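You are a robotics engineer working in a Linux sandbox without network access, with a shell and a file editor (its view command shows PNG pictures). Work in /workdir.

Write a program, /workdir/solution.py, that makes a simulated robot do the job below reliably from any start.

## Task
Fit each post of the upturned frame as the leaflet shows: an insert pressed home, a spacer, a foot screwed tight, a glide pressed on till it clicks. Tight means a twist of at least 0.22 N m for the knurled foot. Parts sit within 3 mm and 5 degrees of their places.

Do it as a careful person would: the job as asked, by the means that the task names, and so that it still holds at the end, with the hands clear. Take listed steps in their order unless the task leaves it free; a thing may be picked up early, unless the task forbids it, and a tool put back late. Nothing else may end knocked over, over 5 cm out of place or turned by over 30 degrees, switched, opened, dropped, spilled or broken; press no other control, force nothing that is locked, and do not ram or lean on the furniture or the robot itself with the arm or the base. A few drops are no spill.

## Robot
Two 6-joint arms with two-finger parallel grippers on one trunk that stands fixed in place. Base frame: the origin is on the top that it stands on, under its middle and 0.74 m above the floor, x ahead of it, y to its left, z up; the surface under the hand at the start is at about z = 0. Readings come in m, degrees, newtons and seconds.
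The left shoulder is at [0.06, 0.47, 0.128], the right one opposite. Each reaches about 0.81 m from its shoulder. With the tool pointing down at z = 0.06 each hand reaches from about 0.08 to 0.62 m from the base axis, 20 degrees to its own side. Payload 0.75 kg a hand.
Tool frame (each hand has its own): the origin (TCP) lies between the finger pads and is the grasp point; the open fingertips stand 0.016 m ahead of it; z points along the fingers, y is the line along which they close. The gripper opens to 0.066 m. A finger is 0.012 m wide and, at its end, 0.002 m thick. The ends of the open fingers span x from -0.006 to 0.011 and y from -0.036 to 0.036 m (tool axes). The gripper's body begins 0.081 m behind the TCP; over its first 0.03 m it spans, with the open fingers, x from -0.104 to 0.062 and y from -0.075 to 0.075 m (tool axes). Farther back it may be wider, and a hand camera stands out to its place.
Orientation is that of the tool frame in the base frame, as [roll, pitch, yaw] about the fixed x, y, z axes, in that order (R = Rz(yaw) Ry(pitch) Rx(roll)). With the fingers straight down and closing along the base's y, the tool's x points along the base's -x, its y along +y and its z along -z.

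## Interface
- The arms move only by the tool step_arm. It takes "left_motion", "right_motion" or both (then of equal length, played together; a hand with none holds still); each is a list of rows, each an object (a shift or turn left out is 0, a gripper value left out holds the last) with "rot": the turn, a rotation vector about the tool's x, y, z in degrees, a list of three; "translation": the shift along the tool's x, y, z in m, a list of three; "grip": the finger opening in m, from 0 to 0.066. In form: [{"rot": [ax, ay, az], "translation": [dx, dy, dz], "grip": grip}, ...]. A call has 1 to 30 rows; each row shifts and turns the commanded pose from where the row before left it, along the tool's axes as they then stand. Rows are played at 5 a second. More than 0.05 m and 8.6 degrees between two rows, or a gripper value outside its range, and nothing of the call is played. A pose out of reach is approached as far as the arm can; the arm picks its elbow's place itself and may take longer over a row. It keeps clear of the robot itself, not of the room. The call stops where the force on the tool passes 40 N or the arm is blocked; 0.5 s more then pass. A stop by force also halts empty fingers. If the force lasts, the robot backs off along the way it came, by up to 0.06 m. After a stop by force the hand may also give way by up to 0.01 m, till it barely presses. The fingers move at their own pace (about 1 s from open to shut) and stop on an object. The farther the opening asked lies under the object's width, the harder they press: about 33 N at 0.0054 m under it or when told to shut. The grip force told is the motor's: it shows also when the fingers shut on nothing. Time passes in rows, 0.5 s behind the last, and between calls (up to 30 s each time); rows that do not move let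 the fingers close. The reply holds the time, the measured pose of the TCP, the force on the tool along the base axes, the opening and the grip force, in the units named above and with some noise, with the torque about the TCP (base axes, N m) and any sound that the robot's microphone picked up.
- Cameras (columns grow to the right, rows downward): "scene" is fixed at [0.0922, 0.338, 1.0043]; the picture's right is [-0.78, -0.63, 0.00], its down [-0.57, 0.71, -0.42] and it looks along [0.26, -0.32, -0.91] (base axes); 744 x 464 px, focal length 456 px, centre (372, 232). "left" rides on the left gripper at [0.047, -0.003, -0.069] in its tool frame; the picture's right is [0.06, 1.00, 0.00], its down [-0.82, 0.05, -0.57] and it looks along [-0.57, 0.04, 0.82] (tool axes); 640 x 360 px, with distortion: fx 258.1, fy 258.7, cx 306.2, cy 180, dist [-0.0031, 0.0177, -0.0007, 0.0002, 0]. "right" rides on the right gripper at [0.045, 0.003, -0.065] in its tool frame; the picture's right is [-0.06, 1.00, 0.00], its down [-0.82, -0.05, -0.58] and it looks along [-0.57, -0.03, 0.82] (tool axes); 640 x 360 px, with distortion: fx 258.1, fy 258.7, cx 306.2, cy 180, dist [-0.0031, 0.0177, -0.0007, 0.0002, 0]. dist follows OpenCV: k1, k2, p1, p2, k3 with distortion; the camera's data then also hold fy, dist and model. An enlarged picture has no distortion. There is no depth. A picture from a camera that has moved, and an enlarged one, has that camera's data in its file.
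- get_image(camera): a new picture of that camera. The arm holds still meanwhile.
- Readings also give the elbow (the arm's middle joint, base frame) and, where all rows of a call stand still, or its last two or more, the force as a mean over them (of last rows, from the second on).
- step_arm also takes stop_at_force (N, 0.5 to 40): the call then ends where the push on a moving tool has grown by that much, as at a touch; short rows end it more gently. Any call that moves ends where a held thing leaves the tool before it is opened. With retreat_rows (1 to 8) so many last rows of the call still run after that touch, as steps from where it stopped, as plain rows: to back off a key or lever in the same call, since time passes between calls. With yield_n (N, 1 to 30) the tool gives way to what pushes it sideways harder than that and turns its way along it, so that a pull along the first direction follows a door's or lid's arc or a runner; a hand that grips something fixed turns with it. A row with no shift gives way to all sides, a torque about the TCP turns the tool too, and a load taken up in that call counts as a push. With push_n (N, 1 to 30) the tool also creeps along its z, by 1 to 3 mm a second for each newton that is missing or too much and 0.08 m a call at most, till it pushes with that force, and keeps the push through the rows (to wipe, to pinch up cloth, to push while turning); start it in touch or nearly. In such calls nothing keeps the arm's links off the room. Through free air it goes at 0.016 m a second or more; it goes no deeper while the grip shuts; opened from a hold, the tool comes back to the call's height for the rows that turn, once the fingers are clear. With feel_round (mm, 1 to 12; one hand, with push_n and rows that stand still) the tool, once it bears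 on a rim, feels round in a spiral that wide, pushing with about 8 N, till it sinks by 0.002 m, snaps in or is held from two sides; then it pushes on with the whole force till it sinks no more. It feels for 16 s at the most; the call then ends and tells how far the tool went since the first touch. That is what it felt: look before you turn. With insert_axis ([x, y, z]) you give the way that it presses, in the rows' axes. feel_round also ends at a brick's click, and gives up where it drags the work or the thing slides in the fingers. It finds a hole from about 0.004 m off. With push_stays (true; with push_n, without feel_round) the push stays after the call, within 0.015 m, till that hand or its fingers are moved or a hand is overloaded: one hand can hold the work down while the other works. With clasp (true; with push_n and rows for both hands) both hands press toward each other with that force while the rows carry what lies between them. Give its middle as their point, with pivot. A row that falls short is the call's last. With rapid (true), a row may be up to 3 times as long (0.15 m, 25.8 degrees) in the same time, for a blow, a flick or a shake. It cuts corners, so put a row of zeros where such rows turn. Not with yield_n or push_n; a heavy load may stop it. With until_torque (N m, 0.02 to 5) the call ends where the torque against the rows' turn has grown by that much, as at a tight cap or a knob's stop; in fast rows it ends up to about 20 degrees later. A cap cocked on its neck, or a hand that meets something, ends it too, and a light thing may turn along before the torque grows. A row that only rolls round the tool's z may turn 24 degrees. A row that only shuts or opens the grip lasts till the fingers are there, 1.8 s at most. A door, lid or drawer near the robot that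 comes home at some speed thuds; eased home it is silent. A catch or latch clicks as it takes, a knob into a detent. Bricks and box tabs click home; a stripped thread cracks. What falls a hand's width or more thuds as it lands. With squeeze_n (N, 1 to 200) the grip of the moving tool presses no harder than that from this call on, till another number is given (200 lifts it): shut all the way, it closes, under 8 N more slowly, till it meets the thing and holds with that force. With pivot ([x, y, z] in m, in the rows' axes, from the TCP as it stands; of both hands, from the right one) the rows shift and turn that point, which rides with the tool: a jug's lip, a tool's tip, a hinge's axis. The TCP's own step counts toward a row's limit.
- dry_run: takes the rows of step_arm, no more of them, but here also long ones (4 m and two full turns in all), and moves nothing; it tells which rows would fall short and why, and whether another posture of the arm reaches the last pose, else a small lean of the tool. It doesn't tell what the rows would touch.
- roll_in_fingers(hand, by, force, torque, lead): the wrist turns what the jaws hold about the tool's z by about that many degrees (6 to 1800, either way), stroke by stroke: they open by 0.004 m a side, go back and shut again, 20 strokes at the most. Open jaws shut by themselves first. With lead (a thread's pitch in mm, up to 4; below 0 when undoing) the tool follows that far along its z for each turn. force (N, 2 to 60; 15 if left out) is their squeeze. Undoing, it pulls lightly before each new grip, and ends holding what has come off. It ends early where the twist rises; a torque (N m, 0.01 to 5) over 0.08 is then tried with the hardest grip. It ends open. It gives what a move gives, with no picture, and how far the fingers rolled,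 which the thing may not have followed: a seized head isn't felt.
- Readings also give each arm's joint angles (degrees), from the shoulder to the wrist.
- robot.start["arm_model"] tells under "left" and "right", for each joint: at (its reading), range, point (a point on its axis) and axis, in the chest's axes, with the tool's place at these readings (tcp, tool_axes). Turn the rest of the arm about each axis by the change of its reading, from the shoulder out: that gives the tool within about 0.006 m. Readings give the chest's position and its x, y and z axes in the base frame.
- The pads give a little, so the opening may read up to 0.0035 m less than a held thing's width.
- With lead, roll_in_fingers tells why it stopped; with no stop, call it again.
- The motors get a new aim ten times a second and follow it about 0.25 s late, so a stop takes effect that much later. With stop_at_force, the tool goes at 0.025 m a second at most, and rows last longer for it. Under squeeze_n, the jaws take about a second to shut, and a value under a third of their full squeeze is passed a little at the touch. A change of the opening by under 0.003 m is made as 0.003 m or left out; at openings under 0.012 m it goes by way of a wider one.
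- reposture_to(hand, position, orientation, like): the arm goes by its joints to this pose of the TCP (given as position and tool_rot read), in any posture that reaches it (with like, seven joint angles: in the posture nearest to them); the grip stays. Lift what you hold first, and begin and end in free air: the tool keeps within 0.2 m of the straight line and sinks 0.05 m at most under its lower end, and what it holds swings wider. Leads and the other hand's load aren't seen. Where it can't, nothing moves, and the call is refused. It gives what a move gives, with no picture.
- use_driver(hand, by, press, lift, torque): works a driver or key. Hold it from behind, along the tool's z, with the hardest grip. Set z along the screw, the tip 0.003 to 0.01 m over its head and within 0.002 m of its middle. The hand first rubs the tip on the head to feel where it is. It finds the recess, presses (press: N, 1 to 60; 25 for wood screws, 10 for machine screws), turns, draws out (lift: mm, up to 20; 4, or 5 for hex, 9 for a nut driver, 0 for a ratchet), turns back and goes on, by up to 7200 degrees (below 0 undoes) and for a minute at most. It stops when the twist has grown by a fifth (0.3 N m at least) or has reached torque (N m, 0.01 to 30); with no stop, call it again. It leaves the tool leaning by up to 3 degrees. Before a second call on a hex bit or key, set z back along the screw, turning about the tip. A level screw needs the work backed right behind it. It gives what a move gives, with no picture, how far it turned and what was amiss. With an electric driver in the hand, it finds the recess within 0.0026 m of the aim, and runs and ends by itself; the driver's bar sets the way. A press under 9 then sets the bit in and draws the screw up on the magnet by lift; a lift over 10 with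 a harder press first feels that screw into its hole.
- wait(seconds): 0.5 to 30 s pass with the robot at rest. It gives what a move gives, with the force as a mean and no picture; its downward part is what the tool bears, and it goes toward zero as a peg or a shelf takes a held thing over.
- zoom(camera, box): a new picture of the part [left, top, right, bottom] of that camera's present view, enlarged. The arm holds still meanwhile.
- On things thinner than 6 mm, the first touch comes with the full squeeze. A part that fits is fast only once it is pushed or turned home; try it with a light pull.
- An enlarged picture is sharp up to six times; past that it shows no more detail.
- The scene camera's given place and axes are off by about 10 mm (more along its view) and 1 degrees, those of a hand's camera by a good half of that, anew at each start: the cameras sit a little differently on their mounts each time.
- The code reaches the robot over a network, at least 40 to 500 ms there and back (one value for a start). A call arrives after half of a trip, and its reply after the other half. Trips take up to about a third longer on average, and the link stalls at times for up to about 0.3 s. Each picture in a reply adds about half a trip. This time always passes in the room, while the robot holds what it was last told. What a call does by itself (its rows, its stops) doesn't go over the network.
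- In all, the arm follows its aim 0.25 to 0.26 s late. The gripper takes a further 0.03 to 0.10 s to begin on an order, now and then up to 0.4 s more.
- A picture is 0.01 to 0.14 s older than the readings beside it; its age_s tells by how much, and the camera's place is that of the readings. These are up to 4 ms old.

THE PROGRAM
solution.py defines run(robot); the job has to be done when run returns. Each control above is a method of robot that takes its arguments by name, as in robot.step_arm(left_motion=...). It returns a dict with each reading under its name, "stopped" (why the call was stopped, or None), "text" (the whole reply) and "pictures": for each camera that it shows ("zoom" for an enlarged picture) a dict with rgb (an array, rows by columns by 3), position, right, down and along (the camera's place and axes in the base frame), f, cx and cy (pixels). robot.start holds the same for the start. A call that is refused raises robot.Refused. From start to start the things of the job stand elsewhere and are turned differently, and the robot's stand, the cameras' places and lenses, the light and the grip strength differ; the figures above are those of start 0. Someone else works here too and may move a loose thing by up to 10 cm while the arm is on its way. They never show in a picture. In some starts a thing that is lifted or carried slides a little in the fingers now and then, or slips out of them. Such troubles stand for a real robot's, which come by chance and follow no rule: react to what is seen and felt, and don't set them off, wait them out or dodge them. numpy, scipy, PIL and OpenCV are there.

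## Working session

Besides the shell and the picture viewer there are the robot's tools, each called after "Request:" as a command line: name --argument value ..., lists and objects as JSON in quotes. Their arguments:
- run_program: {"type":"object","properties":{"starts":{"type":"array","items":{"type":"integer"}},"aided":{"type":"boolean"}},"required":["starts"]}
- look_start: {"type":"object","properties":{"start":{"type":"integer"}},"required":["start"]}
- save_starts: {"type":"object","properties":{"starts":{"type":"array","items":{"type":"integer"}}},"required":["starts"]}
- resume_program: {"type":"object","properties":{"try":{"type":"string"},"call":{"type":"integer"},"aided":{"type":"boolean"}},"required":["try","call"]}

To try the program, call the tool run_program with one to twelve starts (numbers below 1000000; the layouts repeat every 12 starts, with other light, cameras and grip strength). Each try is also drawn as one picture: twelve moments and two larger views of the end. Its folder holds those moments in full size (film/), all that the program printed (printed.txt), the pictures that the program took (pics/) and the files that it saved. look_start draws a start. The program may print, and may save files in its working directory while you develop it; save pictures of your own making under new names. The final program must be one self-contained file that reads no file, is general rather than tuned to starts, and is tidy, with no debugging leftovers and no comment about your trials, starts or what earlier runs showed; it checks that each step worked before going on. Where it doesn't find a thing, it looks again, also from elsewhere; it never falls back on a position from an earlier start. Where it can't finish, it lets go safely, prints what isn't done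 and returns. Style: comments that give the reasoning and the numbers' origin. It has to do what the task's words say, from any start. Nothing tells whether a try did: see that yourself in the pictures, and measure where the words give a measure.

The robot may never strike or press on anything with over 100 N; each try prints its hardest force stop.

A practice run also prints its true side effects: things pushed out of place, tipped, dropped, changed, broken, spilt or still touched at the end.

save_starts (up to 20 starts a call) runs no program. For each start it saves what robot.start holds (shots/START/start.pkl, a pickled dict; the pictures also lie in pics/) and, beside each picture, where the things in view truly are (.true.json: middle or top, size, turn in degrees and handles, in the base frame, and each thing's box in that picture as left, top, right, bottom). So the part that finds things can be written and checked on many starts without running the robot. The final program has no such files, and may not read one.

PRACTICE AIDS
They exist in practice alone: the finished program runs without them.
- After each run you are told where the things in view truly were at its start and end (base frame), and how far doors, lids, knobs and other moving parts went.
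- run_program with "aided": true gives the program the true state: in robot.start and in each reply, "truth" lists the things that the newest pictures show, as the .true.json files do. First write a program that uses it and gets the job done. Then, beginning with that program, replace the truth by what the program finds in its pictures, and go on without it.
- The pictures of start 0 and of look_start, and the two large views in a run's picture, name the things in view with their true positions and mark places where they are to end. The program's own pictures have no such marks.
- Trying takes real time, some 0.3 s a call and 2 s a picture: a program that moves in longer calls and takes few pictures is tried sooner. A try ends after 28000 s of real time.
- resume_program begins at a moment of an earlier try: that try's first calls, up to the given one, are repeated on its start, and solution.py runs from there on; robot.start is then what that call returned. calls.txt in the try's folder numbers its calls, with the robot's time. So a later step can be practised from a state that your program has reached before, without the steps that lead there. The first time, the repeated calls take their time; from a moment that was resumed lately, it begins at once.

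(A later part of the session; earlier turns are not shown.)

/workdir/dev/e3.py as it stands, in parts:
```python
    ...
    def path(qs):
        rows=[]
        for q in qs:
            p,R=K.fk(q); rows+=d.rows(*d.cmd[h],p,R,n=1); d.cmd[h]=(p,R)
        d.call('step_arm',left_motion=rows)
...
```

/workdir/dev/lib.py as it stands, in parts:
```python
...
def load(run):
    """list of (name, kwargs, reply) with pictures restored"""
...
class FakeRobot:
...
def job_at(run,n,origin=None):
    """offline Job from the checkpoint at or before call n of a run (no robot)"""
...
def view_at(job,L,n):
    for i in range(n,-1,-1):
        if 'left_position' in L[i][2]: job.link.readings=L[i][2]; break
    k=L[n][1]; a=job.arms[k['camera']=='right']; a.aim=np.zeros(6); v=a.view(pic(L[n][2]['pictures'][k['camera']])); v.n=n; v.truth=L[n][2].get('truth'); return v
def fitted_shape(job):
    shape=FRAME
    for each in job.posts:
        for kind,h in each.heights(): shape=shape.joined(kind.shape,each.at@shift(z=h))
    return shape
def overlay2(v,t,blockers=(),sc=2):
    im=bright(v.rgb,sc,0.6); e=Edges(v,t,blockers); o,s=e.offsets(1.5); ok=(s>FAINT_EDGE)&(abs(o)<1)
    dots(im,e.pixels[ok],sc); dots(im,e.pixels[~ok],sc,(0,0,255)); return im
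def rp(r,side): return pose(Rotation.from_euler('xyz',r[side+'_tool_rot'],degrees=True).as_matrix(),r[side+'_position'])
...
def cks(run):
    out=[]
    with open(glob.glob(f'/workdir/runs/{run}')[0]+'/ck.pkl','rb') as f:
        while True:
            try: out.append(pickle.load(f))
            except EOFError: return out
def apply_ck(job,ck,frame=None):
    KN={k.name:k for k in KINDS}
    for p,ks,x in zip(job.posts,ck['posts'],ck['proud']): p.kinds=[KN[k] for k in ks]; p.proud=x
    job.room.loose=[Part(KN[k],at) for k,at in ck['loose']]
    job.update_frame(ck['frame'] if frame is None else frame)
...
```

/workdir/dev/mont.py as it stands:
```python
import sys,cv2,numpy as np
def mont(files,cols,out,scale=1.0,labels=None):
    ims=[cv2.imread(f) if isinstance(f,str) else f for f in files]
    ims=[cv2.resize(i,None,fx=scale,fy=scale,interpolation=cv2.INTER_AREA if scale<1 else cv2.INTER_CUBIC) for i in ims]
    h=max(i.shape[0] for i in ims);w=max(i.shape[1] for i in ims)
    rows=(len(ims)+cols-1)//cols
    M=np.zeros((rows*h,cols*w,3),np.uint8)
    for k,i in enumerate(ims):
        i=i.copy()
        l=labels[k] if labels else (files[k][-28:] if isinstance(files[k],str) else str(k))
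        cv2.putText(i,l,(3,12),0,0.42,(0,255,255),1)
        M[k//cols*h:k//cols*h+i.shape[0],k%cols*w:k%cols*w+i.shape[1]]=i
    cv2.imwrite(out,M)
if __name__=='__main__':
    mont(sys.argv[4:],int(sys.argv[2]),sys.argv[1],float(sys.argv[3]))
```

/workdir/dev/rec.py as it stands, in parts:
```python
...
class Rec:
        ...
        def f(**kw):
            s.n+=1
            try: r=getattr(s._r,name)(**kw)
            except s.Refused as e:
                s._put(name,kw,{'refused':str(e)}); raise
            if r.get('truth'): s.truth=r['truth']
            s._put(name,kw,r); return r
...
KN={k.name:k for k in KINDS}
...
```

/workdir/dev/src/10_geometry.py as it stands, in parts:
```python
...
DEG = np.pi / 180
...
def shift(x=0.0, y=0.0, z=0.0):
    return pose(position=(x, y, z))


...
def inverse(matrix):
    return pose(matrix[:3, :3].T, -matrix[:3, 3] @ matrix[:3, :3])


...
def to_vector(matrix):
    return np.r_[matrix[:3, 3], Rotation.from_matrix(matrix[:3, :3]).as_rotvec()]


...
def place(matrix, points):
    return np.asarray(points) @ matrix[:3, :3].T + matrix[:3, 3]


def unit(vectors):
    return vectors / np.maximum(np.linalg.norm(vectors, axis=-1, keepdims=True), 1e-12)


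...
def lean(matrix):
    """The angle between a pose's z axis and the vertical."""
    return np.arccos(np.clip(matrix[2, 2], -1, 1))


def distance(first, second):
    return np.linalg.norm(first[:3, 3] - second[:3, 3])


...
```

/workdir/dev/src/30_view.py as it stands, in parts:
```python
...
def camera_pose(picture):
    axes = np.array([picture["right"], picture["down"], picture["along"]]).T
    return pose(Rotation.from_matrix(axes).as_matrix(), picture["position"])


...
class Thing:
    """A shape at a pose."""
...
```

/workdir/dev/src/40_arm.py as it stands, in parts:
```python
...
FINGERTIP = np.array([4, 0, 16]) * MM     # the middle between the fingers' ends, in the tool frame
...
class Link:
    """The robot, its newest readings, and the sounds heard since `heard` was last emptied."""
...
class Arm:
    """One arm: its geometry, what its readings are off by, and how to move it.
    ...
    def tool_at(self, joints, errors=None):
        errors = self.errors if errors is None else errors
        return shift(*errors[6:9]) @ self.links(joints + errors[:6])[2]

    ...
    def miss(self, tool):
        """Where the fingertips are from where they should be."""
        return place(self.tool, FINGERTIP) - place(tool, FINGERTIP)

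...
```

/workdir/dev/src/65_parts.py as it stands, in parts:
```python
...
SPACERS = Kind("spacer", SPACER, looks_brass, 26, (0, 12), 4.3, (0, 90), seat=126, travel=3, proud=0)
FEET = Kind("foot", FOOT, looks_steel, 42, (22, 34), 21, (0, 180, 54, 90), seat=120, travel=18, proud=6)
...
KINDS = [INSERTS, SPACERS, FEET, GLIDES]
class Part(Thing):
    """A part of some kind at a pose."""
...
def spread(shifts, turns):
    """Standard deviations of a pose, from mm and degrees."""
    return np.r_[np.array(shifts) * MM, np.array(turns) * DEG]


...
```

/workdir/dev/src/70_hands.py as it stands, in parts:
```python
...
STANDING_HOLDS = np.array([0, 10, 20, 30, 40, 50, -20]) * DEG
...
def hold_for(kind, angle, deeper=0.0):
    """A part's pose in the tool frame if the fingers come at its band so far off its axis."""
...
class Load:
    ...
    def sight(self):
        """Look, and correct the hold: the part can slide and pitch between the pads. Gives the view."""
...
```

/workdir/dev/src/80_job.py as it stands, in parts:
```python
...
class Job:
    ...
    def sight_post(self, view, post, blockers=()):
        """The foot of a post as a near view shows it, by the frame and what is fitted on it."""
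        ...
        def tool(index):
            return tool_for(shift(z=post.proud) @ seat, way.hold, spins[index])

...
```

```bash
cd /workdir/runs; for s in 2 7 10 11; do echo == $s; grep -E "^  (over|in|wig|felt|down|top|height)|TROUBLE" 018_start$s/out.txt | cut -c1-150 | awk '/over/{printf "\n"} {printf "%s |", $0}' | sed -E 's/ +/ /g; s/\[\(.*?\)\]//' | cut -c1-260 | head -24; done
```

```text
== 2

 over 60 [ 0.3 0.3 23.7] | in [-0.4 -0.6 15.6] [2.8, 2.7, 1.8] | down [-0.2 -0.6 1.4] [2.6, 1.5, 5.6] | top 0.77 0.55 [-0.4 -0. 0.1 -0.1 0.4 0.1]  | height 0.1 0.71 |
 over 86 [-0.6 -0.3 23.6] | in [ 0.7 -0.2 15.3] [0.2, -0.9, 1.4] | down [ 0.7 -0.1 0.7] [1.5, -0.4, 6.5] | top 0.73 0.74 [ 0.2 0. -0.2 -0. -0.7 0.1]  | height -0.2 0.72 |
 over 112 [-0.4 -0.2 24. ] | in [ 0.1 -0.1 15.9] [0.2, 0.9, 2.6] | down [0.2 0. 2.1] [-0.6, 0.5, 4.9] | top 0.8 0.78 [-0. 0. 0.2 0.1 -0. 0. ]  | height 0.2 0.8 |
 over 137 [ 0.1 -0. 24.3] | in [-0.3 -0.5 17.7] [0.9, 0.7, 2.6] | wig [-0.1 -0.3 15.9] [2.1, -0.7, 1.2] | down [ 0.1 -0.3 4.1] [0.0, 1.5, 1.1] | top 0.81 0.8 [-0. -0. -0.1 0.1 -0. 0.1]  | height -0.1 0.81 |
 over 164 [-0.1 0.5 5.4] | in [ 0.1 -0.9 1.9] [3.6, -4.5, 3.8] | wig [ 0.4 -0. -0. ] [3.6, -3.7, 4.3] | top 0.63 0.8 [-0.2 0. -0.2 0.1 0. -0. ] [('frame', [0.411, 0.098, 0.06], 0, 87.0), ('spacer', [0.48, -0.03, 0.132], 0, 121.0), ('insert', [0.48 | height -0.
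 over 186 [ 0.2 -0.3 4.3] | in [-0.1 -0.7 2. ] [2.9, -3.6, 4.8] | wig [ 0.2 0.3 -0.8] [1.5, -1.8, 4.5] | top 0.85 0.87 [-1.5 -1. -3.4 -1.9 2. 0. ] [('frame', [0.411, 0.098, 0.06], 0, 87.0), ('spacer', [0.33, -0.023, 0.132], 0, 135.0), ('insert', [0. | height -
 over 207 [-0.3 -0.3 6.9] | in [-0.3 -0.8 2.5] [-0.5, 0.4, 8.8] | wig [ 0.5 -1.1 2.5] [-2.1, 2.2, 1.0] | top 0.93 0.91 [-0.9 -1.4 -2. -4.5 1.9 0. ] [('frame', [0.411, 0.098, 0.06], 0, 87.0), ('spacer', [0.341, 0.224, 0.134], 7, 20.0), ('insert', [0.3 | height 
 over 229 [ 0.1 -0.8 5.5] | in [ 0.5 -1.2 1.6] [0.7, -0.2, 8.8] | wig [ 0. -2.2 1.6] [1.7, 0.0, 4.3] | top 0.92 0.9 [-1.9 -1. -1.3 -4.9 -0.9 -0. ] [('frame', [0.411, 0.098, 0.06], 0, 87.0), ('spacer', [0.491, 0.217, 0.134], 8, -20.0), ('insert', [0.4 | height 
 over 251 [-0.5 0.4 21.8] | in [ 0.1 0.2 14.1] [0.9, 0.5, 0.1] | down [0.7 0.2 5.8] [0.0, 1.3, 4.0] | top 0.82 0.8 [-0.1 -0.2 -0.1 -0.2 0.1 0. ] [('frame', [0.411, 0.098, 0.06], 0, 87.0), ('spacer', [0.48, -0.03, 0.132], 0, 121.0), ('foot', [0.481, | height 5.
 over 364 [-0.5 0.4 20.3] | in [ 0.3 -0.2 11.8] [2.8, 4.1, 0.7] | down [ 0.7 -0.2 5.7] [2.3, 5.5, 5.1] | top 0.92 0.96 [ 0. 0.2 0. 0.1 -0.1 0. ] [('frame', [0.412, 0.098, 0.06], 0, 88.0), ('spacer', [0.331, -0.024, 0.132], 0, 135.0), ('foot', [0.3 | height 5.9
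 over 467 [-0.1 -0.7 21. ] | in [-0.5 -1.2 13.1] [0.1, 0.2, 1.7] | down [-0.3 -1.3 6.2] [0.4, 0.3, 5.1] | top 0.85 0.99 [-0.5 0.1 -0.2 0. 0.2 0. ] [('frame', [0.412, 0.098, 0.06], 0, 88.0), ('spacer', [0.341, 0.224, 0.134], 7, 20.0), ('insert', [0.3 | height 5
 over 559 [-0.6 0.2 22.2] | in [-0.8 -0.2 17.2] [3.5, -3.2, 0.6] | wig [-1.4 -1. 12.4] [-0.6, 0.9, -1.7] | down [-1.3 -1.6 7.8] [1.9, -0.8, 0.4] |TROUBLE 567 the frame is not where it was |TROUBLE 573 the frame is not where it was |TROUBLE 579 the frame is not
== 7

 over 66 [-0.1 0.2 22.7] | in [-0.9 -0.5 14.9] [-0.5, -0.3, 1.4] | down [-0.3 -0.9 0.7] [-0.7, 0.7, 5.7] | top 0.82 0.79 [-0.1 -0. -0.3 0.1 0. -0.2]  | height -0.4 0.81 |TROUBLE 82 the fingers closed to 0 mm, not on the insert |
 over 99 [-0.2 -0.3 22.2] | in [ 0.4 -0.7 14.3] [2.1, 0.0, 0.4] | down [ 0.5 -0.6 1.1] [1.0, -0.2, 5.3] | top 0.76 0.77 [ 0.1 -0. -0.1 0.1 -0.1 -0. ]  | height -0.1 0.76 |TROUBLE 111 the insert is no longer where it was |TROUBLE 118 the insert lies differently
 over 135 [-0.6 0.5 24.4] | in [-0.5 -1.8 16.3] [1.1, -4.7, 1.0] | down [-0.8 -1.9 0.2] [2.6, -5.4, 3.3] | top 0.72 0.77 [ 0.1 0.1 -0.2 0. -0.4 -0. ]  | height -0.3 0.72 |TROUBLE 145 no hand can get at a insert |
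 over 169 [ 0.8 -0.4 23.1] | in [ 0.5 -0.7 17.9] [3.2, -1.9, 3.0] | wig [-0.9 -0.2 18.9] [0.0, -0.7, 0.6] | felt [ 0.8 0.3 -0.8] [-0.4, 0.2, 2.6] | down [ 0.8 0.3 -0.8] [-0.4, 0.2, 2.6] | top 0.92 0.76 [-0.3 -0.1 -0.6 0. 0.2 -0. ]  | height -0.6 0.92 |
 over 198 [0.2 0.5 6.8] | in [1. 0.1 1.1] [1.4, -0.5, 5.7] | wig [-0.3 0.2 0.9] [-1.6, 3.0, 2.2] | top 0.75 0.89 [ 0.1 -0.3 0.7 0.2 -0. 0. ] [('frame', [0.335, 0.115, 0.06], 0, -90.0), ('spacer', [0.411, -0.01, 0.132], 0, 16.0), ('insert', [0. | height 1.1 0.7
 over 219 [0.4 0.2 6.4] | in [0.4 0. 1.4] [1.5, -0.3, 7.9] | wig [ 0.2 -0.5 0.7] [-2.3, 2.6, 0.6] | top 1.0 0.88 [ 1.1 0.3 -3.1 1.3 -1.2 -0. ] [('frame', [0.335, 0.115, 0.06], 0, -90.0), ('spacer', [0.26, 0.24, 0.132], 0, -149.0), ('insert', [0.2 | height -1.1
 over 240 [ 0. -0.1 4.6] | in [ 0.6 -0.3 0.3] [1.5, 1.4, 5.7] | wig [ 1.5 -0.3 -1.2] [-1.6, 2.4, 0.0] | top 0.86 0.9 [ 0. -1.2 -2.7 -2.6 -1.7 0. ] [('frame', [0.335, 0.115, 0.06], 0, -90.0), ('spacer', [0.409, 0.24, 0.132], 0, -82.0), ('insert', [0.4 | height 
 over 261 [-0.4 0.5 5.1] | in [ 0.3 -0.7 1.2] [2.4, -3.3, 7.5] | wig [-1.6 -0.5 0.8] [0.4, 0.1, 0.3] | top 0.77 0.88 [ 1.2 0.9 1.2 0.4 -5.5 0. ] [('frame', [0.335, 0.115, 0.06], 0, -90.0), ('spacer', [0.26, -0.009, 0.134], 7, 43.0), ('insert', [0. | height -1.
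 over 283 [ 0. -0.1 18.1] | in [ 0.9 -0.7 9.7] [2.8, 4.2, 0.8] | down [ 0.4 -0.8 6.1] [1.7, 2.4, 4.1] | top 0.87 0.87 [ 0.1 -0.2 -0.1 -0.2 -0.2 0. ] [('frame', [0.335, 0.115, 0.06], 0, -90.0), ('spacer', [0.41, -0.01, 0.132], 0, 13.0), ('insert', [0.4 | height
 over 385 [-0.4 -0.6 18.7] | in [0.5 0.8 9.8] [2.7, 3.7, -0.1] | down [0.6 0.4 5.7] [1.1, 4.1, 5.3] | top 0.86 0.94 [ 0.1 0.1 -0.1 -0. -0.3 0. ] [('frame', [0.336, 0.115, 0.06], 0, -90.0), ('spacer', [0.262, -0.01, 0.132], 0, 41.0), ('insert', [0. | height 5.9
 over 485 [ 0.2 0.5 20.6] | in [-0.2 0.9 12.1] [-0.4, -0.3, 0.7] | down [-0.7 -0.2 6.4] [-1.3, 0.4, 8.5] | top 0.89 0.99 [ 0. -0. -0.1 -0. -0. -0. ] [('frame', [0.335, 0.115, 0.06], 0, -90.0), ('spacer', [0.26, 0.24, 0.132], 0, -149.0), ('insert', [0. | height
 over 576 [ 0.6 -0.5 19.8] | in [ 0.4 -0.6 11.9] [-0.4, -0.2, 0.0] | down [ 0.6 -0.6 4.9] [1.7, 1.2, 7.4] | top 0.78 0.99 [-0.1 -0.2 -0.3 -0.2 0.1 -0. ] [('frame', [0.335, 0.115, 0.06], 0, -90.0), ('spacer', [0.409, 0.24, 0.132], 0, -83.0), ('foot', [0.41 | he
 over 669 [-0. -0.3 10.1] | in [0.2 0.3 4. ] [2.2, 2.8, 1.8] | down [0.4 0.3 2.2] [2.6, 3.4, 1.3] | top 0.95 1.0 [-0.3 0.2 0.5 0.2 0.2 0. ] [('frame', [0.335, 0.115, 0.06], 0, -90.0), ('spacer', [0.41, -0.009, 0.132], 0, 13.0), ('insert', [0.4 | height 1.2 0.9
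 over 710 [-0.4 -0.2 9.3] | in [0.5 0.1 1.4] [1.7, 3.5, 4.6] | down [0.6 0.1 1.3] [2.4, 5.5, 4.7] | top 0.98 1.0 [0.1 0. 0.2 0.1 0.1 0. ] [('frame', [0.335, 0.115, 0.06], 0, -90.0), ('spacer', [0.261, -0.01, 0.132], 0, 41.0), ('insert', [0.261, -0 | height 1.4
 over 766 [-0.1 -0.2 8.4] | in [-0.5 -0.3 1.4] [0.2, -1.0, 2.7] | down [-0.2 -0.4 0.7] [0.8, -0.9, 5.5] | top 0.76 1.0 [-0.1 0. 0.5 -0. 0.1 0. ] [('frame', [0.335, 0.115, 0.06], 0, -90.0), ('glide', [0.26, 0.24, 0.162], 0, 97.0), ('insert', [0.26, | height 1.7
 over 803 [ 0.6 -0. 8.5] | in [ 0.4 -0.8 1.3] [0.5, 0.3, 3.0] | down [ 0.8 -1. 1. ] [1.0, 0.4, 3.1] | top 0.98 0.99 [-0.1 -0.3 -0.1 0.5 -0. -0. ] [('frame', [0.335, 0.115, 0.06], 0, -90.0), ('spacer', [0.409, 0.24, 0.132], 0, -83.0), ('foot', [0.41 | height 1.
== 10
TROUBLE 54 the insert has slipped out of the fingers |
 over 74 [ 1.6 -0.3 22. ] | in [ 0.5 -0.3 18.4] [-3.5, 3.5, 15.2] | wig [ 0.9 -1. 17.2] [-4.2, 5.1, 7.4] | down [-4.9 -0.7 4.5] [-10.1, 7.7, 20.1] | top 0.52 0.77 [ 1.2 3.4 2.5 -3.7 -0.8 -0.4]  |TROUBLE 84 the insert is not on its post |
 over 101 [-0.2 0.6 20.1] | in [-0.4 0.5 18.4] [0.2, 1.0, 11.3] | wig [-0.6 -1.3 18.5] [-0.5, 3.2, 5.9] | felt [ 1.4 -2.3 -0.3] [1.0, -0.4, 1.3] | down [ 1.5 -2.3 -0.4] [0.4, -1.5, 7.0] | top 0.81 0.8 [ 0. -0.1 -0.2 -0.1 -0.2 -0.3]  | height -0.3 0.82 |
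 over 130 [-0.3 -0.9 21.7] | in [-0.6 -0.7 13.8] [0.4, 2.0, 1.9] | down [ 0. -0.6 1.1] [-0.1, 1.7, 4.9] | top 0.8 0.79 [ 0. 0.1 -0. 0.3 -0. 0.1]  | height -0.0 0.8 |TROUBLE 174 no insert was found |TROUBLE 209 no insert was found |TROUBLE 241 no insert was fou
 over 616 [ 0.1 -0.4 22.9] | in [ 0.3 -0.9 14.4] [2.9, -3.6, 0.8] | down [ 0.3 -0.7 1. ] [2.0, -1.8, 2.1] | top 0.76 0.77 [-0. 0.4 -0.1 0.9 0. -0. ]  | height -0.2 0.78 |TROUBLE 659 no insert was found |TROUBLE 694 no insert was found |TROUBLE 733 no insert wa
== 11

 over 63 [-0.4 0.1 23.4] | in [-1.4 0.2 13.5] [1.3, 1.2, -0.5] | down [-1.4 0.2 0.9] [0.5, -0.1, 5.2] | top 0.84 0.79 [-0. -0.1 -0.1 -0. -0. 0.1]  | height -0.5 0.85 |
 over 104 [ 0.3 0. 25.3] | in [-1.1 -0. 18. ] [0.6, 1.1, 6.3] | wig [-1.8 -0.4 14.1] [1.9, -1.7, 1.0] | down [-1.7 -0.3 1.8] [1.2, -2.7, 5.7] | top 0.74 0.78 [0.1 0. 0.2 0.1 0. 0.2]  | height -0.4 0.91 |
 over 152 [-0.6 -0. 23.4] | in [-1.2 -0.1 15.4] [-0.5, 0.8, 0.6] | down [-1.2 -0.1 1.7] [-0.2, 1.7, 6.2] | top 0.85 0.79 [ 0. -0. 0.2 0.1 -0.1 0.1]  | height 0.3 0.86 |
 over 180 [-0.4 -0.1 22.6] | in [-1.3 0.2 11. ] [2.1, -4.8, 1.3] | down [-1.6 -0.4 0.5] [1.9, -3.8, 3.9] | top 0.88 0.79 [ 0.1 0. -0.4 0.2 -0.5 0.2]  | height -0.5 0.88 |
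 over 210 [-0.7 -0.2 7.7] | in [-1.5 -0.4 6.2] [0.9, -1.7, 0.4] | wig [-1.6 -0.5 2.4] [1.4, -6.3, 3.6] | top 1.0 0.87 [-2.2 -1.6 -2.2 -3.5 -0.6 0. ] [('frame', [0.24, 0.08, 0.06], 0, -82.0), ('spacer', [0.333, -0.036, 0.134], 8, -100.0), ('insert', [0. | heigh
 over 250 [-0.1 -0.6 5.6] | in [ 0. -0.9 1.3] [1.9, -2.4, 10.0] | wig [-0.9 -1.2 -0.3] [-2.6, 3.2, 0.8] | top 0.99 0.78 [ 0.9 0.6 -4.2 0.4 -2.6 0. ] [('frame', [0.24, 0.08, 0.06], 0, -82.0), ('spacer', [0.297, 0.214, 0.132], 0, 140.0), ('insert', [0.2 |TROUBLE
 over 305 [ 0.7 -1.1 3.7] | in [-0. -2.4 3.2] [1.2, -2.4, 1.0] | wig [-0.8 -2.3 2.1] [1.3, -4.9, 3.6] | top 0.77 0.9 [-3.2 -0.5 1.4 0.9 7.6 -0. ] [('frame', [0.24, 0.08, 0.06], 0, -82.0), ('spacer', [0.185, -0.056, 0.134], 7, -157.0), ('insert', [0. | height 4
 over 371 [ 0.3 -0.6 4.8] | in [ 0. -1.2 2.6] [-1.7, 2.9, 13.8] | wig [ 0.3 -1.3 2.4] [-2.2, 4.5, 6.5] | top 0.85 0.91 [-2.5 -1.1 -1.5 0.1 4.7 0. ] [('frame', [0.24, 0.08, 0.06], 0, -82.0), ('spacer', [0.15, 0.192, 0.134], 7, 83.0), ('insert', [0.148 | height 
 over 393 [-0.1 0. 3.6] | in [ 0.4 -0.1 1.8] [0.0, 2.8, 9.5] | wig [ 0.6 -1.2 2. ] [-1.9, 4.5, 5.0] | top 0.86 0.91 [-2.5 -1.1 -1.4 -0.1 4.6 0. ] [('frame', [0.24, 0.08, 0.06], 0, -82.0), ('spacer', [0.15, 0.192, 0.134], 7, 83.0), ('insert', [0.148 | height 4.
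 over 415 [-0.1 0.4 2.8] | in [-0.2 -0.4 2.2] [-0.7, 4.4, 15.0] | wig [ 0. -1.4 2. ] [-3.4, 6.2, 11.3] | top 0.84 0.91 [-2.5 -0.6 -1.2 0.2 4.7 -0. ] [('frame', [0.24, 0.08, 0.06], 0, -82.0), ('spacer', [0.15, 0.192, 0.134], 7, 83.0), ('insert', [0.148 | height
 over 441 [-0.4 0.4 5. ] | in [-0.4 -0.3 1. ] [-0.5, 1.7, 8.1] | wig [-0.8 -1.8 0.2] [-0.3, 1.5, 2.0] | top 0.83 0.9 [-2.1 -0.4 -1.8 0.3 3.3 -0. ] [('frame', [0.24, 0.08, 0.06], 0, -82.0), ('spacer', [0.149, 0.192, 0.132], 0, 83.0), ('insert', [0.148 | height 
```

```bash
mkdir -p /tmp/w; cd /workdir/dev; cat > /tmp/w/a1.py <<'E'
exec(open('/workdir/dev/lib.py').read())
import re,os
rows=[]
for run in sorted(glob.glob('/workdir/runs/01[68]_*')):
    L=[]
    with open(run+'/rec.pkl','rb') as f:
        while True:
            try: L.append(pickle.load(f))
            except EOFError: break
    st=pickle.load(open(run+'/state.pkl','rb'))
    lines=open(run+'/out.txt').read().split('\n'); load_=post_=None
    for ln in lines:
        nums=lambda s:[float(x) for x in re.findall(r'-?\d+\.?\d*',s)]
        if ln.startswith('  load'): load_=nums(ln)
        if ln.startswith('  post'): post_=nums(ln)
        if ln.startswith('  over'):
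            a=nums(ln); n=int(a[0]); miss=np.array(a[1:4]); k,r=L[n][1],L[n][2]
            side='left' if 'left_motion' in k else 'right'
            T=rp(r,side); tr=r.get('truth') or []
            c=[t for t in tr if np.linalg.norm(np.array(t['centre'])-T[:3,3])<.05 and 'frame' not in t['name']]
            if not c: continue
            held=max(c,key=lambda t:t['centre'][2]); kind=held['name'].split()[-1]
            # post axis from inserts' truth in the following calls
            ax=None
            for m in range(n,min(n+40,len(L))):
                c=[t for t in L[m][2].get('truth') or [] if 'insert' in t['name'] and abs(t['centre'][2]-.1155)<.001 and np.linalg.norm(np.array(t['centre'][:2])-held['centre'][:2])<.01]
                if c: ax=np.array(c[0]['centre'][:2]); break
            if ax is None: continue
            e=(np.array(held['centre'][:2])-ax)*1e3
            ex=unit(T[:2,0]); ey=np.array([ex[1],-ex[0]])
            d=e-miss[:2]
            rows.append((kind,os.path.basename(run),n,side[0],round(180-lean(T)/DEG),e@ex,e@ey,d@ex,d@ey,held['centre'][2]*1e3-miss[2],held.get('tilt'),load_[3:9],post_[3:6]))
for kind in ['insert','spacer','foot','glide']:
    R=[r for r in rows if r[0]==kind]; A=np.array([r[5:11] for r in R],float)
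    print(kind,len(R),'mean',A.mean(0).round(2),'sd',A.std(0).round(2),'load corr',np.median([r[11] for r in R],0),np.std([r[11] for r in R],0).round(1),'post',np.median([r[12] for r in R],0))
    for r in R:
        if np.hypot(r[7],r[8])>1.9: print('   ',r[1:5],np.round(r[5:11],1),r[11],r[12])
pickle.dump(rows,open('/tmp/w/rows.pkl','wb'))
E
python /tmp/w/a1.py; python -c "
import json,glob
d=json.load(open(glob.glob('/workdir/shots/0/pics/*scene.true.json')[0])); d=d if isinstance(d,list) else d.get('things',d)
print({t['name']:t['size'] for t in d})"
```

```text
insert 45 mean [  0.2   -0.07   0.15  -0.07 114.94   1.31] sd [0.82 0.94 0.79 0.86 0.94 0.72] load corr [-0.4  0.4  0.   0.   1.2 -0.1] [0.8 0.7 1.1 0.3 1.  0.4] post [ 0.1  0.1 -0.1]
    ('016_start0', 156, 'l', 3) [  0.9  -2.1   1.4  -1.6 115.2   2. ] [0.4, 1.5, 0.3, -0.1, 1.4, -0.3] [-0.2, -2.5, -0.7]
    ('016_start2', 156, 'r', 51) [  0.9  -1.1   1.2  -1.8 113.4   0. ] [-0.1, -0.5, -2.0, -0.4, -1.3, 0.3] [-2.3, -1.0, 0.1]
    ('016_start3', 180, 'l', 1) [ -2.2  -0.5  -1.9  -0.2 114.4   1. ] [-0.2, -0.4, -1.0, -0.4, -0.9, -0.8] [-0.5, 0.0, 0.5]
    ('018_start11', 104, 'l', 13) [  0.8   2.1   0.8   1.8 113.7   2. ] [0.7, -0.6, 3.2, 0.0, 0.7, 0.0] [-0.7, -0.6, -0.2]
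spacer 39 mean [  0.83  -0.15   0.93  -0.14 132.92   6.21] sd [ 0.95  1.03  0.85  0.99  0.66 28.05] load corr [-0.8  0.5 -0.1  0.   0.9  0. ] [1.  0.7 1.4 0.9 1.1 0.2] post [-0.1  0.1 -0.2]
    ('016_start0', 224, 'l', 20) [  2.7  -1.    2.6  -0.8 132.6   0. ] [-0.7, 1.6, 0.6, 0.3, 0.2, -0.0] [0.8, 0.3, -2.2]
    ('016_start0', 279, 'l', 1) [  1.9  -1.1   1.5  -1.3 132.8   1. ] [-0.0, 1.5, 2.0, -1.5, 1.5, -0.1] [-0.1, -2.8, -1.0]
    ('016_start1', 285, 'l', 2) [  2.2  -0.2   1.9  -0.3 134.2   2. ] [-1.2, 0.5, -1.4, -0.0, 2.1, 0.0] [-0.8, 0.3, -0.9]
    ('016_start1', 305, 'l', 3) [  0.9  -2.    1.   -1.7 133.4   2. ] [-0.4, 0.7, -0.4, 1.7, 0.3, 0.1] [0.3, -1.3, 0.2]
    ('016_start1', 329, 'l', 19) [  0.2  -1.4   0.6  -1.9 133.6 179. ] [-0.8, 0.4, 1.4, -0.2, -0.1, 0.2] [-0.1, 0.3, 0.7]
    ('016_start2', 205, 'l', 31) [  1.4   0.2   2.1  -0.7 132.8   1. ] [1.1, 0.6, -0.8, -0.3, -0.3, 0.4] [0.8, 0.5, -1.1]
    ('016_start4', 233, 'l', 2) [  2.    0.1   2.5  -0.3 132.4   2. ] [-1.2, 1.1, -0.8, -1.5, 0.8, 0.1] [-0.8, -1.2, -0.7]
    ('018_start11', 210, 'l', 23) [  0.8   2.1   1.5   2.  132.3   1. ] [0.8, -0.4, -2.2, -0.2, -0.4, -0.1] [-0.3, -0.2, -0.2]
    ('018_start11', 393, 'l', 3) [ -0.2   2.   -0.2   2.1 132.4   4. ] [-1.3, -0.2, 3.4, -0.9, 0.8, -0.0] [-0.1, 0.2, 0.3]
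    ('018_start2', 164, 'l', 30) [  2.   -0.9   1.6  -1.1 133.6   1. ] [0.6, 0.6, -0.2, 0.2, -0.7, -0.1] [0.2, -1.1, -1.4]
    ('018_start7', 240, 'l', 3) [  2.   -0.    2.    0.1 133.4   2. ] [-1.5, -0.3, 1.3, 0.2, 1.8, 0.0] [-0.1, 0.2, -0.5]
foot 31 mean [  0.16  -0.31   0.15  -0.32 138.95   0.55] sd [0.89 1.12 0.84 0.96 3.26 0.56] load corr [-0.4  0.4 -1.2 -0.2  0.4  0. ] [1.  0.8 1.2 1.  1.2 0.3] post [-0.1 -0.3  0. ]
    ('016_start1', 349, 'l', 9) [  0.3  -2.8  -0.   -2.9 139.8   1. ] [-0.9, 0.5, 0.3, -0.5, 0.0, 0.2] [-0.2, 0.7, 0.0]
    ('016_start1', 442, 'l', 17) [  2.1  -0.7   2.5  -0.8 142.2   2. ] [-1.8, 0.5, -0.4, -1.1, -3.1, 0.8] [0.9, 1.7, -0.7]
    ('016_start6', 603, 'l', 3) [ -2.6  -1.5  -2.4  -1.4 139.4   0. ] [0.4, 0.9, -0.6, -0.5, 0.4, 0.1] [-0.5, -0.8, -0.3]
    ('018_start2', 559, 'l', 3) [  0.5  -2.8  -0.1  -2.6 140.8   1. ] [0.6, 0.4, -1.6, -0.7, 1.7, 0.0] [-1.9, 0.5, -0.0]
glide 17 mean [  0.37  -0.33   0.3   -0.59 160.21   1.29] sd [1.46 1.28 1.33 1.09 0.78 2.16] load corr [-1.   0.5  0.2  0.  -0.1  0. ] [0.9 0.8 1.2 0.3 1.  0.2] post [-0.1 -0.5  0.1]
    ('016_start0', 814, 'l', 3) [ -4.5  -4.   -3.9  -3.9 159.9   0. ] [-1.1, 1.5, -0.4, -0.1, -0.5, 0.0] [0.5, -0.9, 0.8]
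    ('016_start0', 919, 'l', 19) [ -1.   -2.6  -1.6  -2.  159.4   1. ] [-1.3, 1.6, -1.8, -0.1, 0.2, -0.1] [-3.1, -0.9, 0.7]
    ('016_start1', 722, 'r', 31) [  2.7   1.7   2.3   0.8 161.2   0. ] [-1.0, -0.5, 0.3, -0.2, -0.1, -0.0] [-0.2, -1.0, 0.7]
{'upturned stool frame': [0.288, 0.188, 0.12], 'brass spacer': [0.026, 0.026, 0.012], 'push-in insert': [0.038, 0.038, 0.029], 'knurled foot': [0.042, 0.042, 0.04], 'rubber glide': [0.039, 0.039, 0.012]}
```

```bash
cd /workdir/dev; cat > /tmp/w/a2.py <<'E'
exec(open('/workdir/dev/lib.py').read())
ims=[]
for run,n,kind in [('018_start2',559,FEET),('018_start11',210,SPACERS),('018_start11',393,SPACERS),('016_start1',349,FEET)]:
    L=load(run); job=job_at(run,n)
    m=max(i for i in range(n) if L[i][0]=='get_image'); v=view_at(job,L,m); arm=v.arm
    post=min(job.posts,key=lambda p:np.linalg.norm(p.seat(kind)[:2,3]-arm.tool[:2,3]))
    if kind in post.kinds: post.kinds.remove(kind)
    seat=job.sight_post(v,post)
    t=Thing(fitted_shape(job),job.room.frame.pose)
    ims.append(overlay2(v,t,sc=1)); print(run,m,arm.errors[:6]/DEG,arm.errors[6:12]*1e3,arm.errors[12:]/DEG)
    for i in range(m-1,n+1):
        if 'left_position' in L[i][2]: job.link.readings=L[i][2]; print('  ',i,L[i][0],(arm.joints/DEG).round(1),(arm.tool[:3,3]*1e3).round(1))
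cv2.imwrite('/tmp/w/a.png',np.vstack([np.hstack(ims[:2]),np.hstack(ims[2:])]))
E
python /tmp/w/a2.py
```

```text
  post 559 0.7 210 [-1.9  0.5 -0.1 -0.1 -0.4  0. ]
018_start2 555 [-0.0037  0.4259 -0.3945 -0.1527  0.7701 -2.0451] [-0.0003 -0.0067 -0.0484 -4.1009  3.3319 -3.6429] [-0.415   0.1292 -0.0135]
   554 step_arm [-30.1  49.   19.5   0.4 110.1   4.3] [504.9 213.7 236.6]
   556 step_arm [-30.1  40.4  45.2  -0.3  93.1   4.4] [492.3 217.6 182.6]
   557 step_arm [-30.2  39.3  49.   -0.6  89.8   4.3] [490.4 217.1 172.6]
   558 step_arm [-30.1  38.9  47.7  -0.6  90.8   4.3] [491.  217.5 182.2]
   559 step_arm [-30.2  39.   48.   -0.4  90.4   4.1] [490.8 216.6 180.1]
  post 210 0.76 406 [-0.3 -0.2 -0.3  0.4 -0.2  0. ]
018_start11 203 [-0.0007  0.4329 -0.0166 -1.366   2.2337 -1.2703] [ 0.0255 -0.0139  2.1071  5.3094  2.954   0.0663] [0.367  0.3292 0.1008]
   202 step_arm [-74.1  58.   13.5  22.5 101.9 105.5] [279.5 -44.9 197. ]
   204 step_arm [-70.7  57.   24.9  21.8  92.2 105.5] [312.5 -39.9 147.8]
   205 step_arm [-70.5  56.   27.1  21.9  90.3 104.6] [314.4 -39.7 147. ]
   206 step_arm [-70.2  55.8  27.2  21.5  89.8 105. ] [316.  -40.1 147. ]
   207 step_arm [-70.5  55.8  27.2  21.8  90.  104.6] [314.9 -40.2 148.1]
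   208 step_arm [-70.3  55.7  27.7  21.3  89.7 104.7] [315.1 -39.7 145.3]
   209 step_arm [-70.3  54.8  27.5  21.8  89.5 104.8] [316.5 -39.9 156.5]
   210 step_arm [-70.3  55.1  28.   21.6  89.1 104.8] [315.9 -40.4 150.5]
  post 393 0.69 560 [-0.   0.4  0.3  0.2  0.1  0. ]
018_start11 389 [-0.0007  0.4329 -0.0166 -1.366   2.2337 -1.2703] [ 0.0255 -0.0139  2.1071  5.3094  2.954   0.0663] [0.367  0.3292 0.1008]
   388 step_arm [-74.5   2.5  93.9   1.3  81.4   8.5] [143.3 169.4 200.1]
   390 step_arm [-73.3   0.6 103.7   0.2  72.7  10.4] [141.2 184.7 159.6]
   391 step_arm [-73.4   0.9 105.    0.3  70.8  10.2] [141.5 184.2 151.8]
   392 step_arm [-73.1   0.4 105.3  -0.2  71.2  10.5] [140.5 187.  152.6]
   393 step_arm [-73.2   0.4 105.4   0.   71.   10.7] [140.9 186.8 152.4]
  post 349 0.64 509 [-0.1  0.3  0.6  0.1 -0.2  0. ]
016_start1 346 [ 0.0004 -0.3547  0.1631 -1.1462 -0.0234 -0.6685] [  0.       0.0019  -1.0273   3.0323  -0.6687 -11.822 ] [ 0.2805 -0.1341 -0.1639]
   345 step_arm [-35.4  18.5  69.4  -8.8  92.8  92.6] [360.8 214.3 232.7]
   347 step_arm [-34.9  18.4  77.6  -8.9  85.   94.4] [360.4 218.1 190.2]
   348 step_arm [-34.5  18.5  78.9  -8.9  83.6  94.5] [362.2 220.2 183.2]
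   349 step_arm [-34.7  18.4  79.4  -8.7  83.3  94.9] [361.  220.7 181. ]
```

View /tmp/w/a.png

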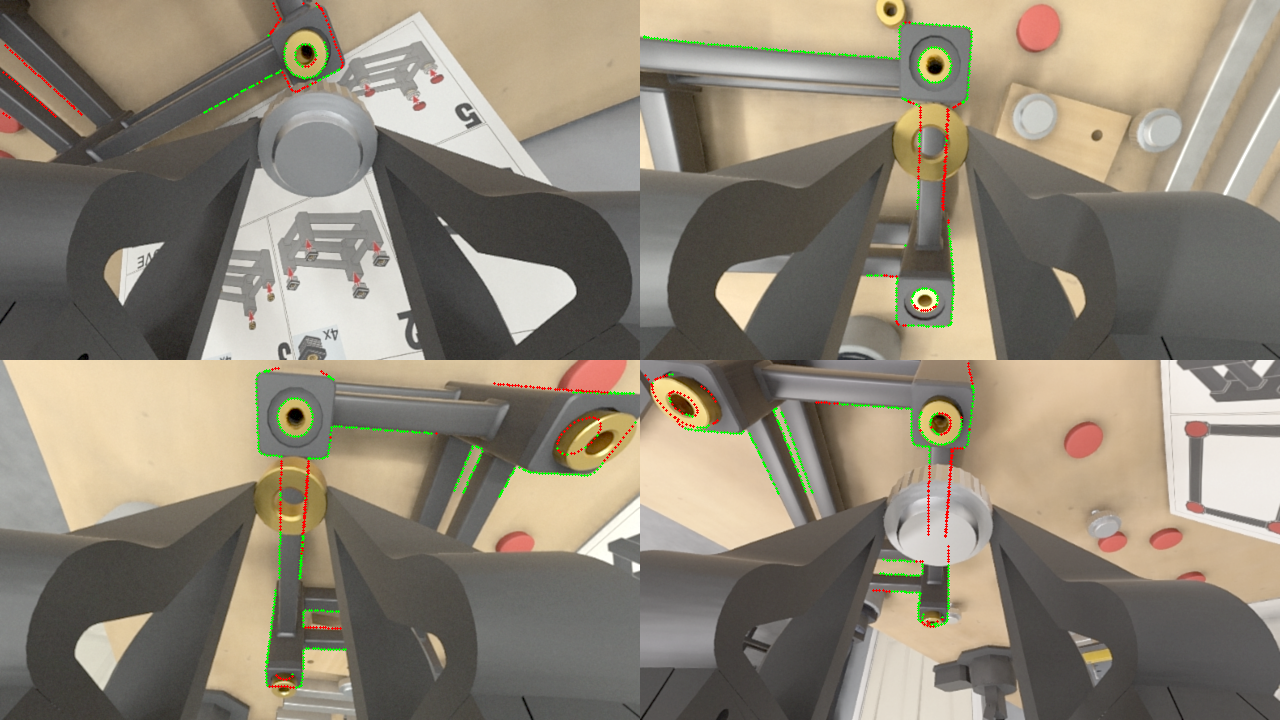

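```bash
cd /workdir/dev; cat > /tmp/w/a3.py <<'E'
exec(open('/workdir/dev/lib.py').read())
import os
rows=pickle.load(open('/tmp/w/rows.pkl','rb'))
for run in sorted(glob.glob('/workdir/runs/01[68]_*')):
    nm=os.path.basename(run)
    L=load(nm); link=Link(FakeRobot(L)); arms={s:Arm(link,s) for s in('left','right')}
    D=[];ages=[];last=None
    for n,k,r in L:
        if n=='get_image' and last is not None:
            s=k['camera']; p=r['pictures'][s]; c=camera_pose(p)@inverse(arms[s].mount); D.append(distance(c,rp(last,s))*1e3); ages.append(p.get('age_s',0))
        if 'left_position' in r: last=r
    R=[r for r in rows if r[1]==nm and r[3]=='l']; A=np.array([(r[7]-.9*(r[0]=='spacer'),r[8]) for r in R])
    print(nm,'moved',np.percentile(D,[50,90,100]).round(2),'age',np.round(np.mean(ages),2),'| err mean',A.mean(0).round(1),'sd',A.std(0).round(1),'y:',A[:,1].round(1)[:12])
E
python /tmp/w/a3.py
```

```text
016_start0 moved [0.86 1.81 2.58] age 0.04 | err mean [-0.1 -0.7] sd [1.5 1.2] y: [-0.5  0.2  0.9 -1.6 -0.8  0.4 -1.3 -0.5  0.3 -0.8 -3.9 -0.1]
016_start1 moved [0.77 1.51 1.79] age 0.03 | err mean [ 0.6 -0.9] sd [0.7 0.8] y: [-0.4  0.1  0.1 -1.3 -1.3 -0.5 -0.3 -1.7 -1.9 -2.9 -0.8 -0.1]
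016_start2 moved [0.63 1.29 2.17] age 0.09 | err mean [ 0.1 -0.6] sd [0.5 0.8] y: [-1.4  0.9 -0.2 -0.7 -0.9 -0.8 -0.2 -1.8]
016_start3 moved [1.25 2.01 2.9 ] age 0.03 | err mean [-1.2 -0.3] sd [0.6 0.3] y: [-0.3  0.1 -0.2  0.  -0.7 -0.8  0. ]
016_start4 moved [0.91 1.43 1.89] age 0.03 | err mean [ 0.5 -0.3] sd [0.7 0.5] y: [ 0.7 -0.4  0.2 -1.3 -0.7 -0.7 -0.2 -0.3 -0.1 -0.4  0.6 -0.3]
016_start6 moved [0.97 1.71 2.33] age 0.03 | err mean [-0.1 -0.5] sd [0.9 0.5] y: [ 0.4 -1.   0.  -0.7 -0.2 -0.9 -0.9  0.3  0.  -0.6 -1.4 -1.4]
018_start10 moved [0.97 1.79 2.54] age 0.12 | err mean [ 0.4 -0.2] sd [0.7 0.5] y: [-0.9 -0.1  0.4]
018_start11 moved [1.12 2.   2.53] age 0.03 | err mean [-0.2  1.6] sd [0.6 0.3] y: [1.4 1.8 1.6 1.4 2.  1.2 1.4 1.8 2.1 1.2 1.5]
018_start2 moved [0.81 1.42 1.74] age 0.09 | err mean [ 0.3 -0.8] sd [0.5 0.9] y: [-1.4  0.2 -0.1 -1.1 -0.5 -0.2 -0.3 -1.6 -2.6]
018_start3 moved [1.88 2.57 3.  ] age 0.03 | err mean [-0.3 -0.2] sd [0.6 0.3] y: [-0.3 -0.3 -0.5  0.3]
018_start7 moved [0.81 1.48 1.85] age 0.11 | err mean [0.7 0.5] sd [0.6 0.5] y: [ 1.1  0.3  0.6  0.8 -0.4  1.   0.1  0.4  0.9  1.   0.9 -0.3]
018_start8 moved [0.88 1.97 2.22] age 0.04 | err mean [-0.6 -0.7] sd [0.5 0.7] y: [-1.5 -0. ]
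```

```bash
cd /workdir/dev; cat > /tmp/w/a4.py <<'E'
exec(open('/workdir/dev/lib.py').read())
import os,sys
rows=pickle.load(open('/tmp/w/rows.pkl','rb')); KN={k.name:k for k in KINDS}
def P(*a): pass
for run in ['018_start11','016_start1']:
  L=load(run); job=None; out=[]
  for r in [r for r in rows if r[1]==run and r[3]=='l'][:9]:
    n=r[2]; kind=KN[r[0]]
    if job is None: job=job_at(run,n)
    apply_ck(job,[c for c in cks(run) if c['n']<=n][-1])
    m=max(i for i in range(n) if L[i][0]=='get_image'); v=view_at(job,L,m); arm=v.arm
    T=arm.tool_at(v.joints)
    def held(i,T):
        c=[t for t in L[i][2]['truth'] if kind.name in t['name']]; return min(c,key=lambda t:np.linalg.norm(np.array(t['centre'])-T[:3,3]))
    job.link.readings=L[n][2]; T2=arm.tool
    post=min(job.posts,key=lambda p:np.linalg.norm(p.seat(kind)[:2,3]-T2[:2,3]))
    if kind in post.kinds: post.kinds.remove(kind)
    best=None
    for ang in STANDING_HOLDS:
        if abs(ang/DEG-r[4])>9: continue
        for sp in (0,):
            p=Part(kind,T@hold_for(kind,ang)); f=sight(v,p,T@shift(*FINGERTIP),spread((1.5,1,1.5),(1.5,1.5,2)),spread((4,.7,4),(1,8,1)))
            if best is None or f.quality>best.quality: best=f
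    hold=inverse(T)@best.pose; seat=job.sight_post(v,post,[best])
    c=np.array([0,0,kind.height/2]); e1=np.array(held(m,T)['centre'])-place(T@hold,c); e2=np.array(held(n,T2)['centre'])-place(T2@hold,c)
    ax=None
    for mm in range(n,n+40):
        cc=[t for t in L[mm][2].get('truth') or [] if 'insert' in t['name'] and abs(t['centre'][2]-.1155)<.001 and np.linalg.norm(np.array(t['centre'][:2])-seat[:2,3])<.02]
        if cc: ax=np.array([*cc[0]['centre'][:2],0]); break
    e0=ax-seat[:3,3]; ex=unit(T2[:2,0]); R=np.array([[*ex,0],[ex[1],-ex[0],0],[0,0,1]])
    out.append(np.r_[R@(e1-e0),R@(e2-e0)]*1e3)
    print(run,n,kind.name,r[4],'post',(e0*1e3).round(1),'load-post at look',out[-1][:3].round(1),'at over',out[-1][3:].round(1),round(best.quality,2))
  print(np.mean(out,0).round(2))
E
python /tmp/w/a4.py
```

```text
018_start11 63 insert 4 post [ 7.8  4.  -0.3] load-post at look [ 0.4 -0.4  0.6] at over [-0.3  1.3  1.2] 0.73
018_start11 104 insert 13 post [9.8 3.3 0.2] load-post at look [ 0.2 -0.4 -0.1] at over [ 0.8  1.8 -0.8] 0.71
018_start11 152 insert 4 post [8.6 3.6 0.1] load-post at look [-0.3 -0.1 -0.3] at over [-0.3  1.6  0. ] 0.72
018_start11 180 insert 18 post [ 9.8  4.7 -0.4] load-post at look [ 0.6 -1.1  1.5] at over [-0.2  1.5  0.8] 0.72
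018_start11 210 spacer 23 post [8.9 5.  0.2] load-post at look [ 0.4 -0.   1. ] at over [1.6 2.1 1.6] 0.77
018_start11 250 spacer 18 post [ 8.6  3.7 -0.4] load-post at look [1.4 0.2 5.2] at over [0.6 1.3 5.1] 0.82
018_start11 305 spacer 4 post [9.6 3.9 0.2] load-post at look [0.7 0.4 0.2] at over [0.9 1.4 0.2] 0.8
018_start11 371 spacer 5 post [ 7.8  4.1 -0.1] load-post at look [0.4 0.  0.4] at over [0.4 1.8 0.3] 0.82
018_start11 393 spacer 3 post [ 8.   4.1 -0.3] load-post at look [0.  0.2 1. ] at over [-0.1  2.1  0.8] 0.83
[ 0.41 -0.14  1.06  0.38  1.66  1.03]
016_start1 66 insert 2 post [4.2 0.6 0.7] load-post at look [0.2 0.2 1.5] at over [ 0.5 -0.5  1.3] 0.73
016_start1 91 insert 1 post [4.4 0.9 0.7] load-post at look [1.4 0.7 2.5] at over [1.8 0.2 2.9] 0.87
016_start1 138 insert 19 post [ 2.2  2.2 -0.4] load-post at look [-0.6  0.1 -0.2] at over [0.3 0.2 1.1] 0.73
016_start1 212 insert 1 post [ 3.8  2.6 -0.7] load-post at look [0.  0.7 1. ] at over [ 0.3 -1.3  0.4] 0.82
016_start1 239 spacer 2 post [ 3.4  2.7 -0.7] load-post at look [0.4 0.3 0.9] at over [ 0.8 -1.3  1.1] 0.89
016_start1 265 spacer 1 post [3.8 0.1 0.8] load-post at look [1.9 0.8 2.4] at over [ 1.7 -0.5  2. ] 0.85
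016_start1 285 spacer 2 post [4.6 1.3 1. ] load-post at look [1.1 0.8 1.2] at over [ 1.7 -0.3  1.4] 0.81
016_start1 305 spacer 3 post [ 2.9  2.5 -0.4] load-post at look [ 0.9 -0.1  0.8] at over [ 1.1 -1.7  1.7] 0.86
016_start1 329 spacer 19 post [ 3.5  1.9 -0.9] load-post at look [1.4 0.1 0.6] at over [ 0.6 -1.8  1.7] 0.95
[ 0.73  0.38  1.18  0.97 -0.77  1.5 ]
```

```bash
cd /workdir/dev; cat > /tmp/w/a5.py <<'E'
exec(open('/workdir/dev/lib.py').read())
import os
for nm in ['018_start11','016_start1','018_start3','018_start7']:
    L=load(nm); link=Link(FakeRobot(L)); arms={s:Arm(link,s) for s in('left','right')}
    D={'left':[],'right':[]};last=None
    for i,(n,k,r) in enumerate(L):
        if n=='get_image' and last is not None:
            s=k['camera']; p=r['pictures'][s]; c=camera_pose(p)@inverse(arms[s].mount); D[s].append(to_vector(inverse(rp(last,s))@c)*[1e3,1e3,1e3,57.3,57.3,57.3])
        if 'left_position' in r: last=r
    for s in D: print(nm,s,len(D[s]),np.mean(D[s],0).round(2),np.std(D[s],0).round(2))
i=[i for i,x in enumerate(L) if x[0]=='get_image'][40]
print({k:v for k,v in L[i][2].items() if k not in('truth',)}); print(L[i-1][2]['text'][:900])
E
python /tmp/w/a5.py
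```

```text
018_start11 left 127 [ 0.44  1.14  0.25 -0.02  0.   -0.03] [0.63 0.62 0.24 0.04 0.05 0.04]
018_start11 right 64 [-0.09  0.35 -0.01 -0.04  0.01 -0.02] [0.35 0.42 0.19 0.04 0.04 0.04]
016_start1 left 78 [ 0.1  -0.6  -0.35 -0.02 -0.05 -0.02] [0.36 0.47 0.44 0.05 0.07 0.03]
016_start1 right 32 [ 0.44 -0.25  0.19 -0.06  0.05  0.02] [0.38 0.27 0.38 0.05 0.09 0.05]
018_start3 left 51 [-1.51  0.1   0.48  0.02 -0.04  0.02] [0.87 0.56 0.48 0.05 0.06 0.06]
018_start3 right 10 [-0.52 -0.62  0.18 -0.06 -0.01  0.06] [0.21 0.33 0.25 0.04 0.03 0.04]
018_start7 left 67 [ 0.61  0.35  0.12  0.04  0.05 -0.01] [0.45 0.43 0.32 0.05 0.07 0.05]
018_start7 right 29 [ 0.28  0.36 -0.34  0.01  0.01 -0.04] [0.28 0.23 0.58 0.04 0.08 0.08]
{'stopped': None, 'text': 'taken', 'taken': '', 'pictures': {'left': {'position': array([0.4114, 0.0159, 0.2819]), 'right': array([-0.9993, -0.0351,  0.0152]), 'down': array([-0.0307,  0.973 ,  0.2292]), 'along': array([-0.0229,  0.2285, -0.9732]), 'f': 258.1, 'cx': 306.2, 'cy': 180.0, 'fy': 258.7, 'dist': array([-0.0031,  0.0177, -0.0007,  0.0002,  0.    ]), 'model': 'radial', 'age_s': 0.128, 'file': '/workdir/runs/018_start7/pics/220_left.png'}}}
time: 498.9
left_position: [0.4093, 0.0331, 0.2002]
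left_tool_rot: [-179.4, -22.1, -91.3]
left_ft_force: [4.4, -4.5, 1.9]
left_torque: [-0.03, 0.0, 0.0]
left_grip_width: 0.0562
left_finger_force: 0.0
left_joint angles: [46.0, 30.6, 0.0, 53.7, 15.4, 79.7, 134.1]
left_elbow: [0.202, 0.3231, 0.356]
right_position: [0.3319, -0.5327, 0.2992]
right_tool_rot: [-177.6, 14.4, 168.7]
right_ft_force: [0.5, -0.7, -0.4]
right_torque: [0.01, -0.02, -0.01]
right_grip_width: 0.0659
right_finger_force: 0.0
right_joint angles: [-11.3, -23.2, 0.0, 100.6, -2.4, 88.3, 0.0]
right_elbow: [-0.002, -0.458, 0.4271]
left joints allow a turn about the tool's z of: [300.0, -40.0]
chest position: [0.0, 0.0, 0.1279]
chest axes: [[1.0, 0.0, 0.0], [0.0, 1.0, 0.0], [0.0, 0.0, 1.0]]
```

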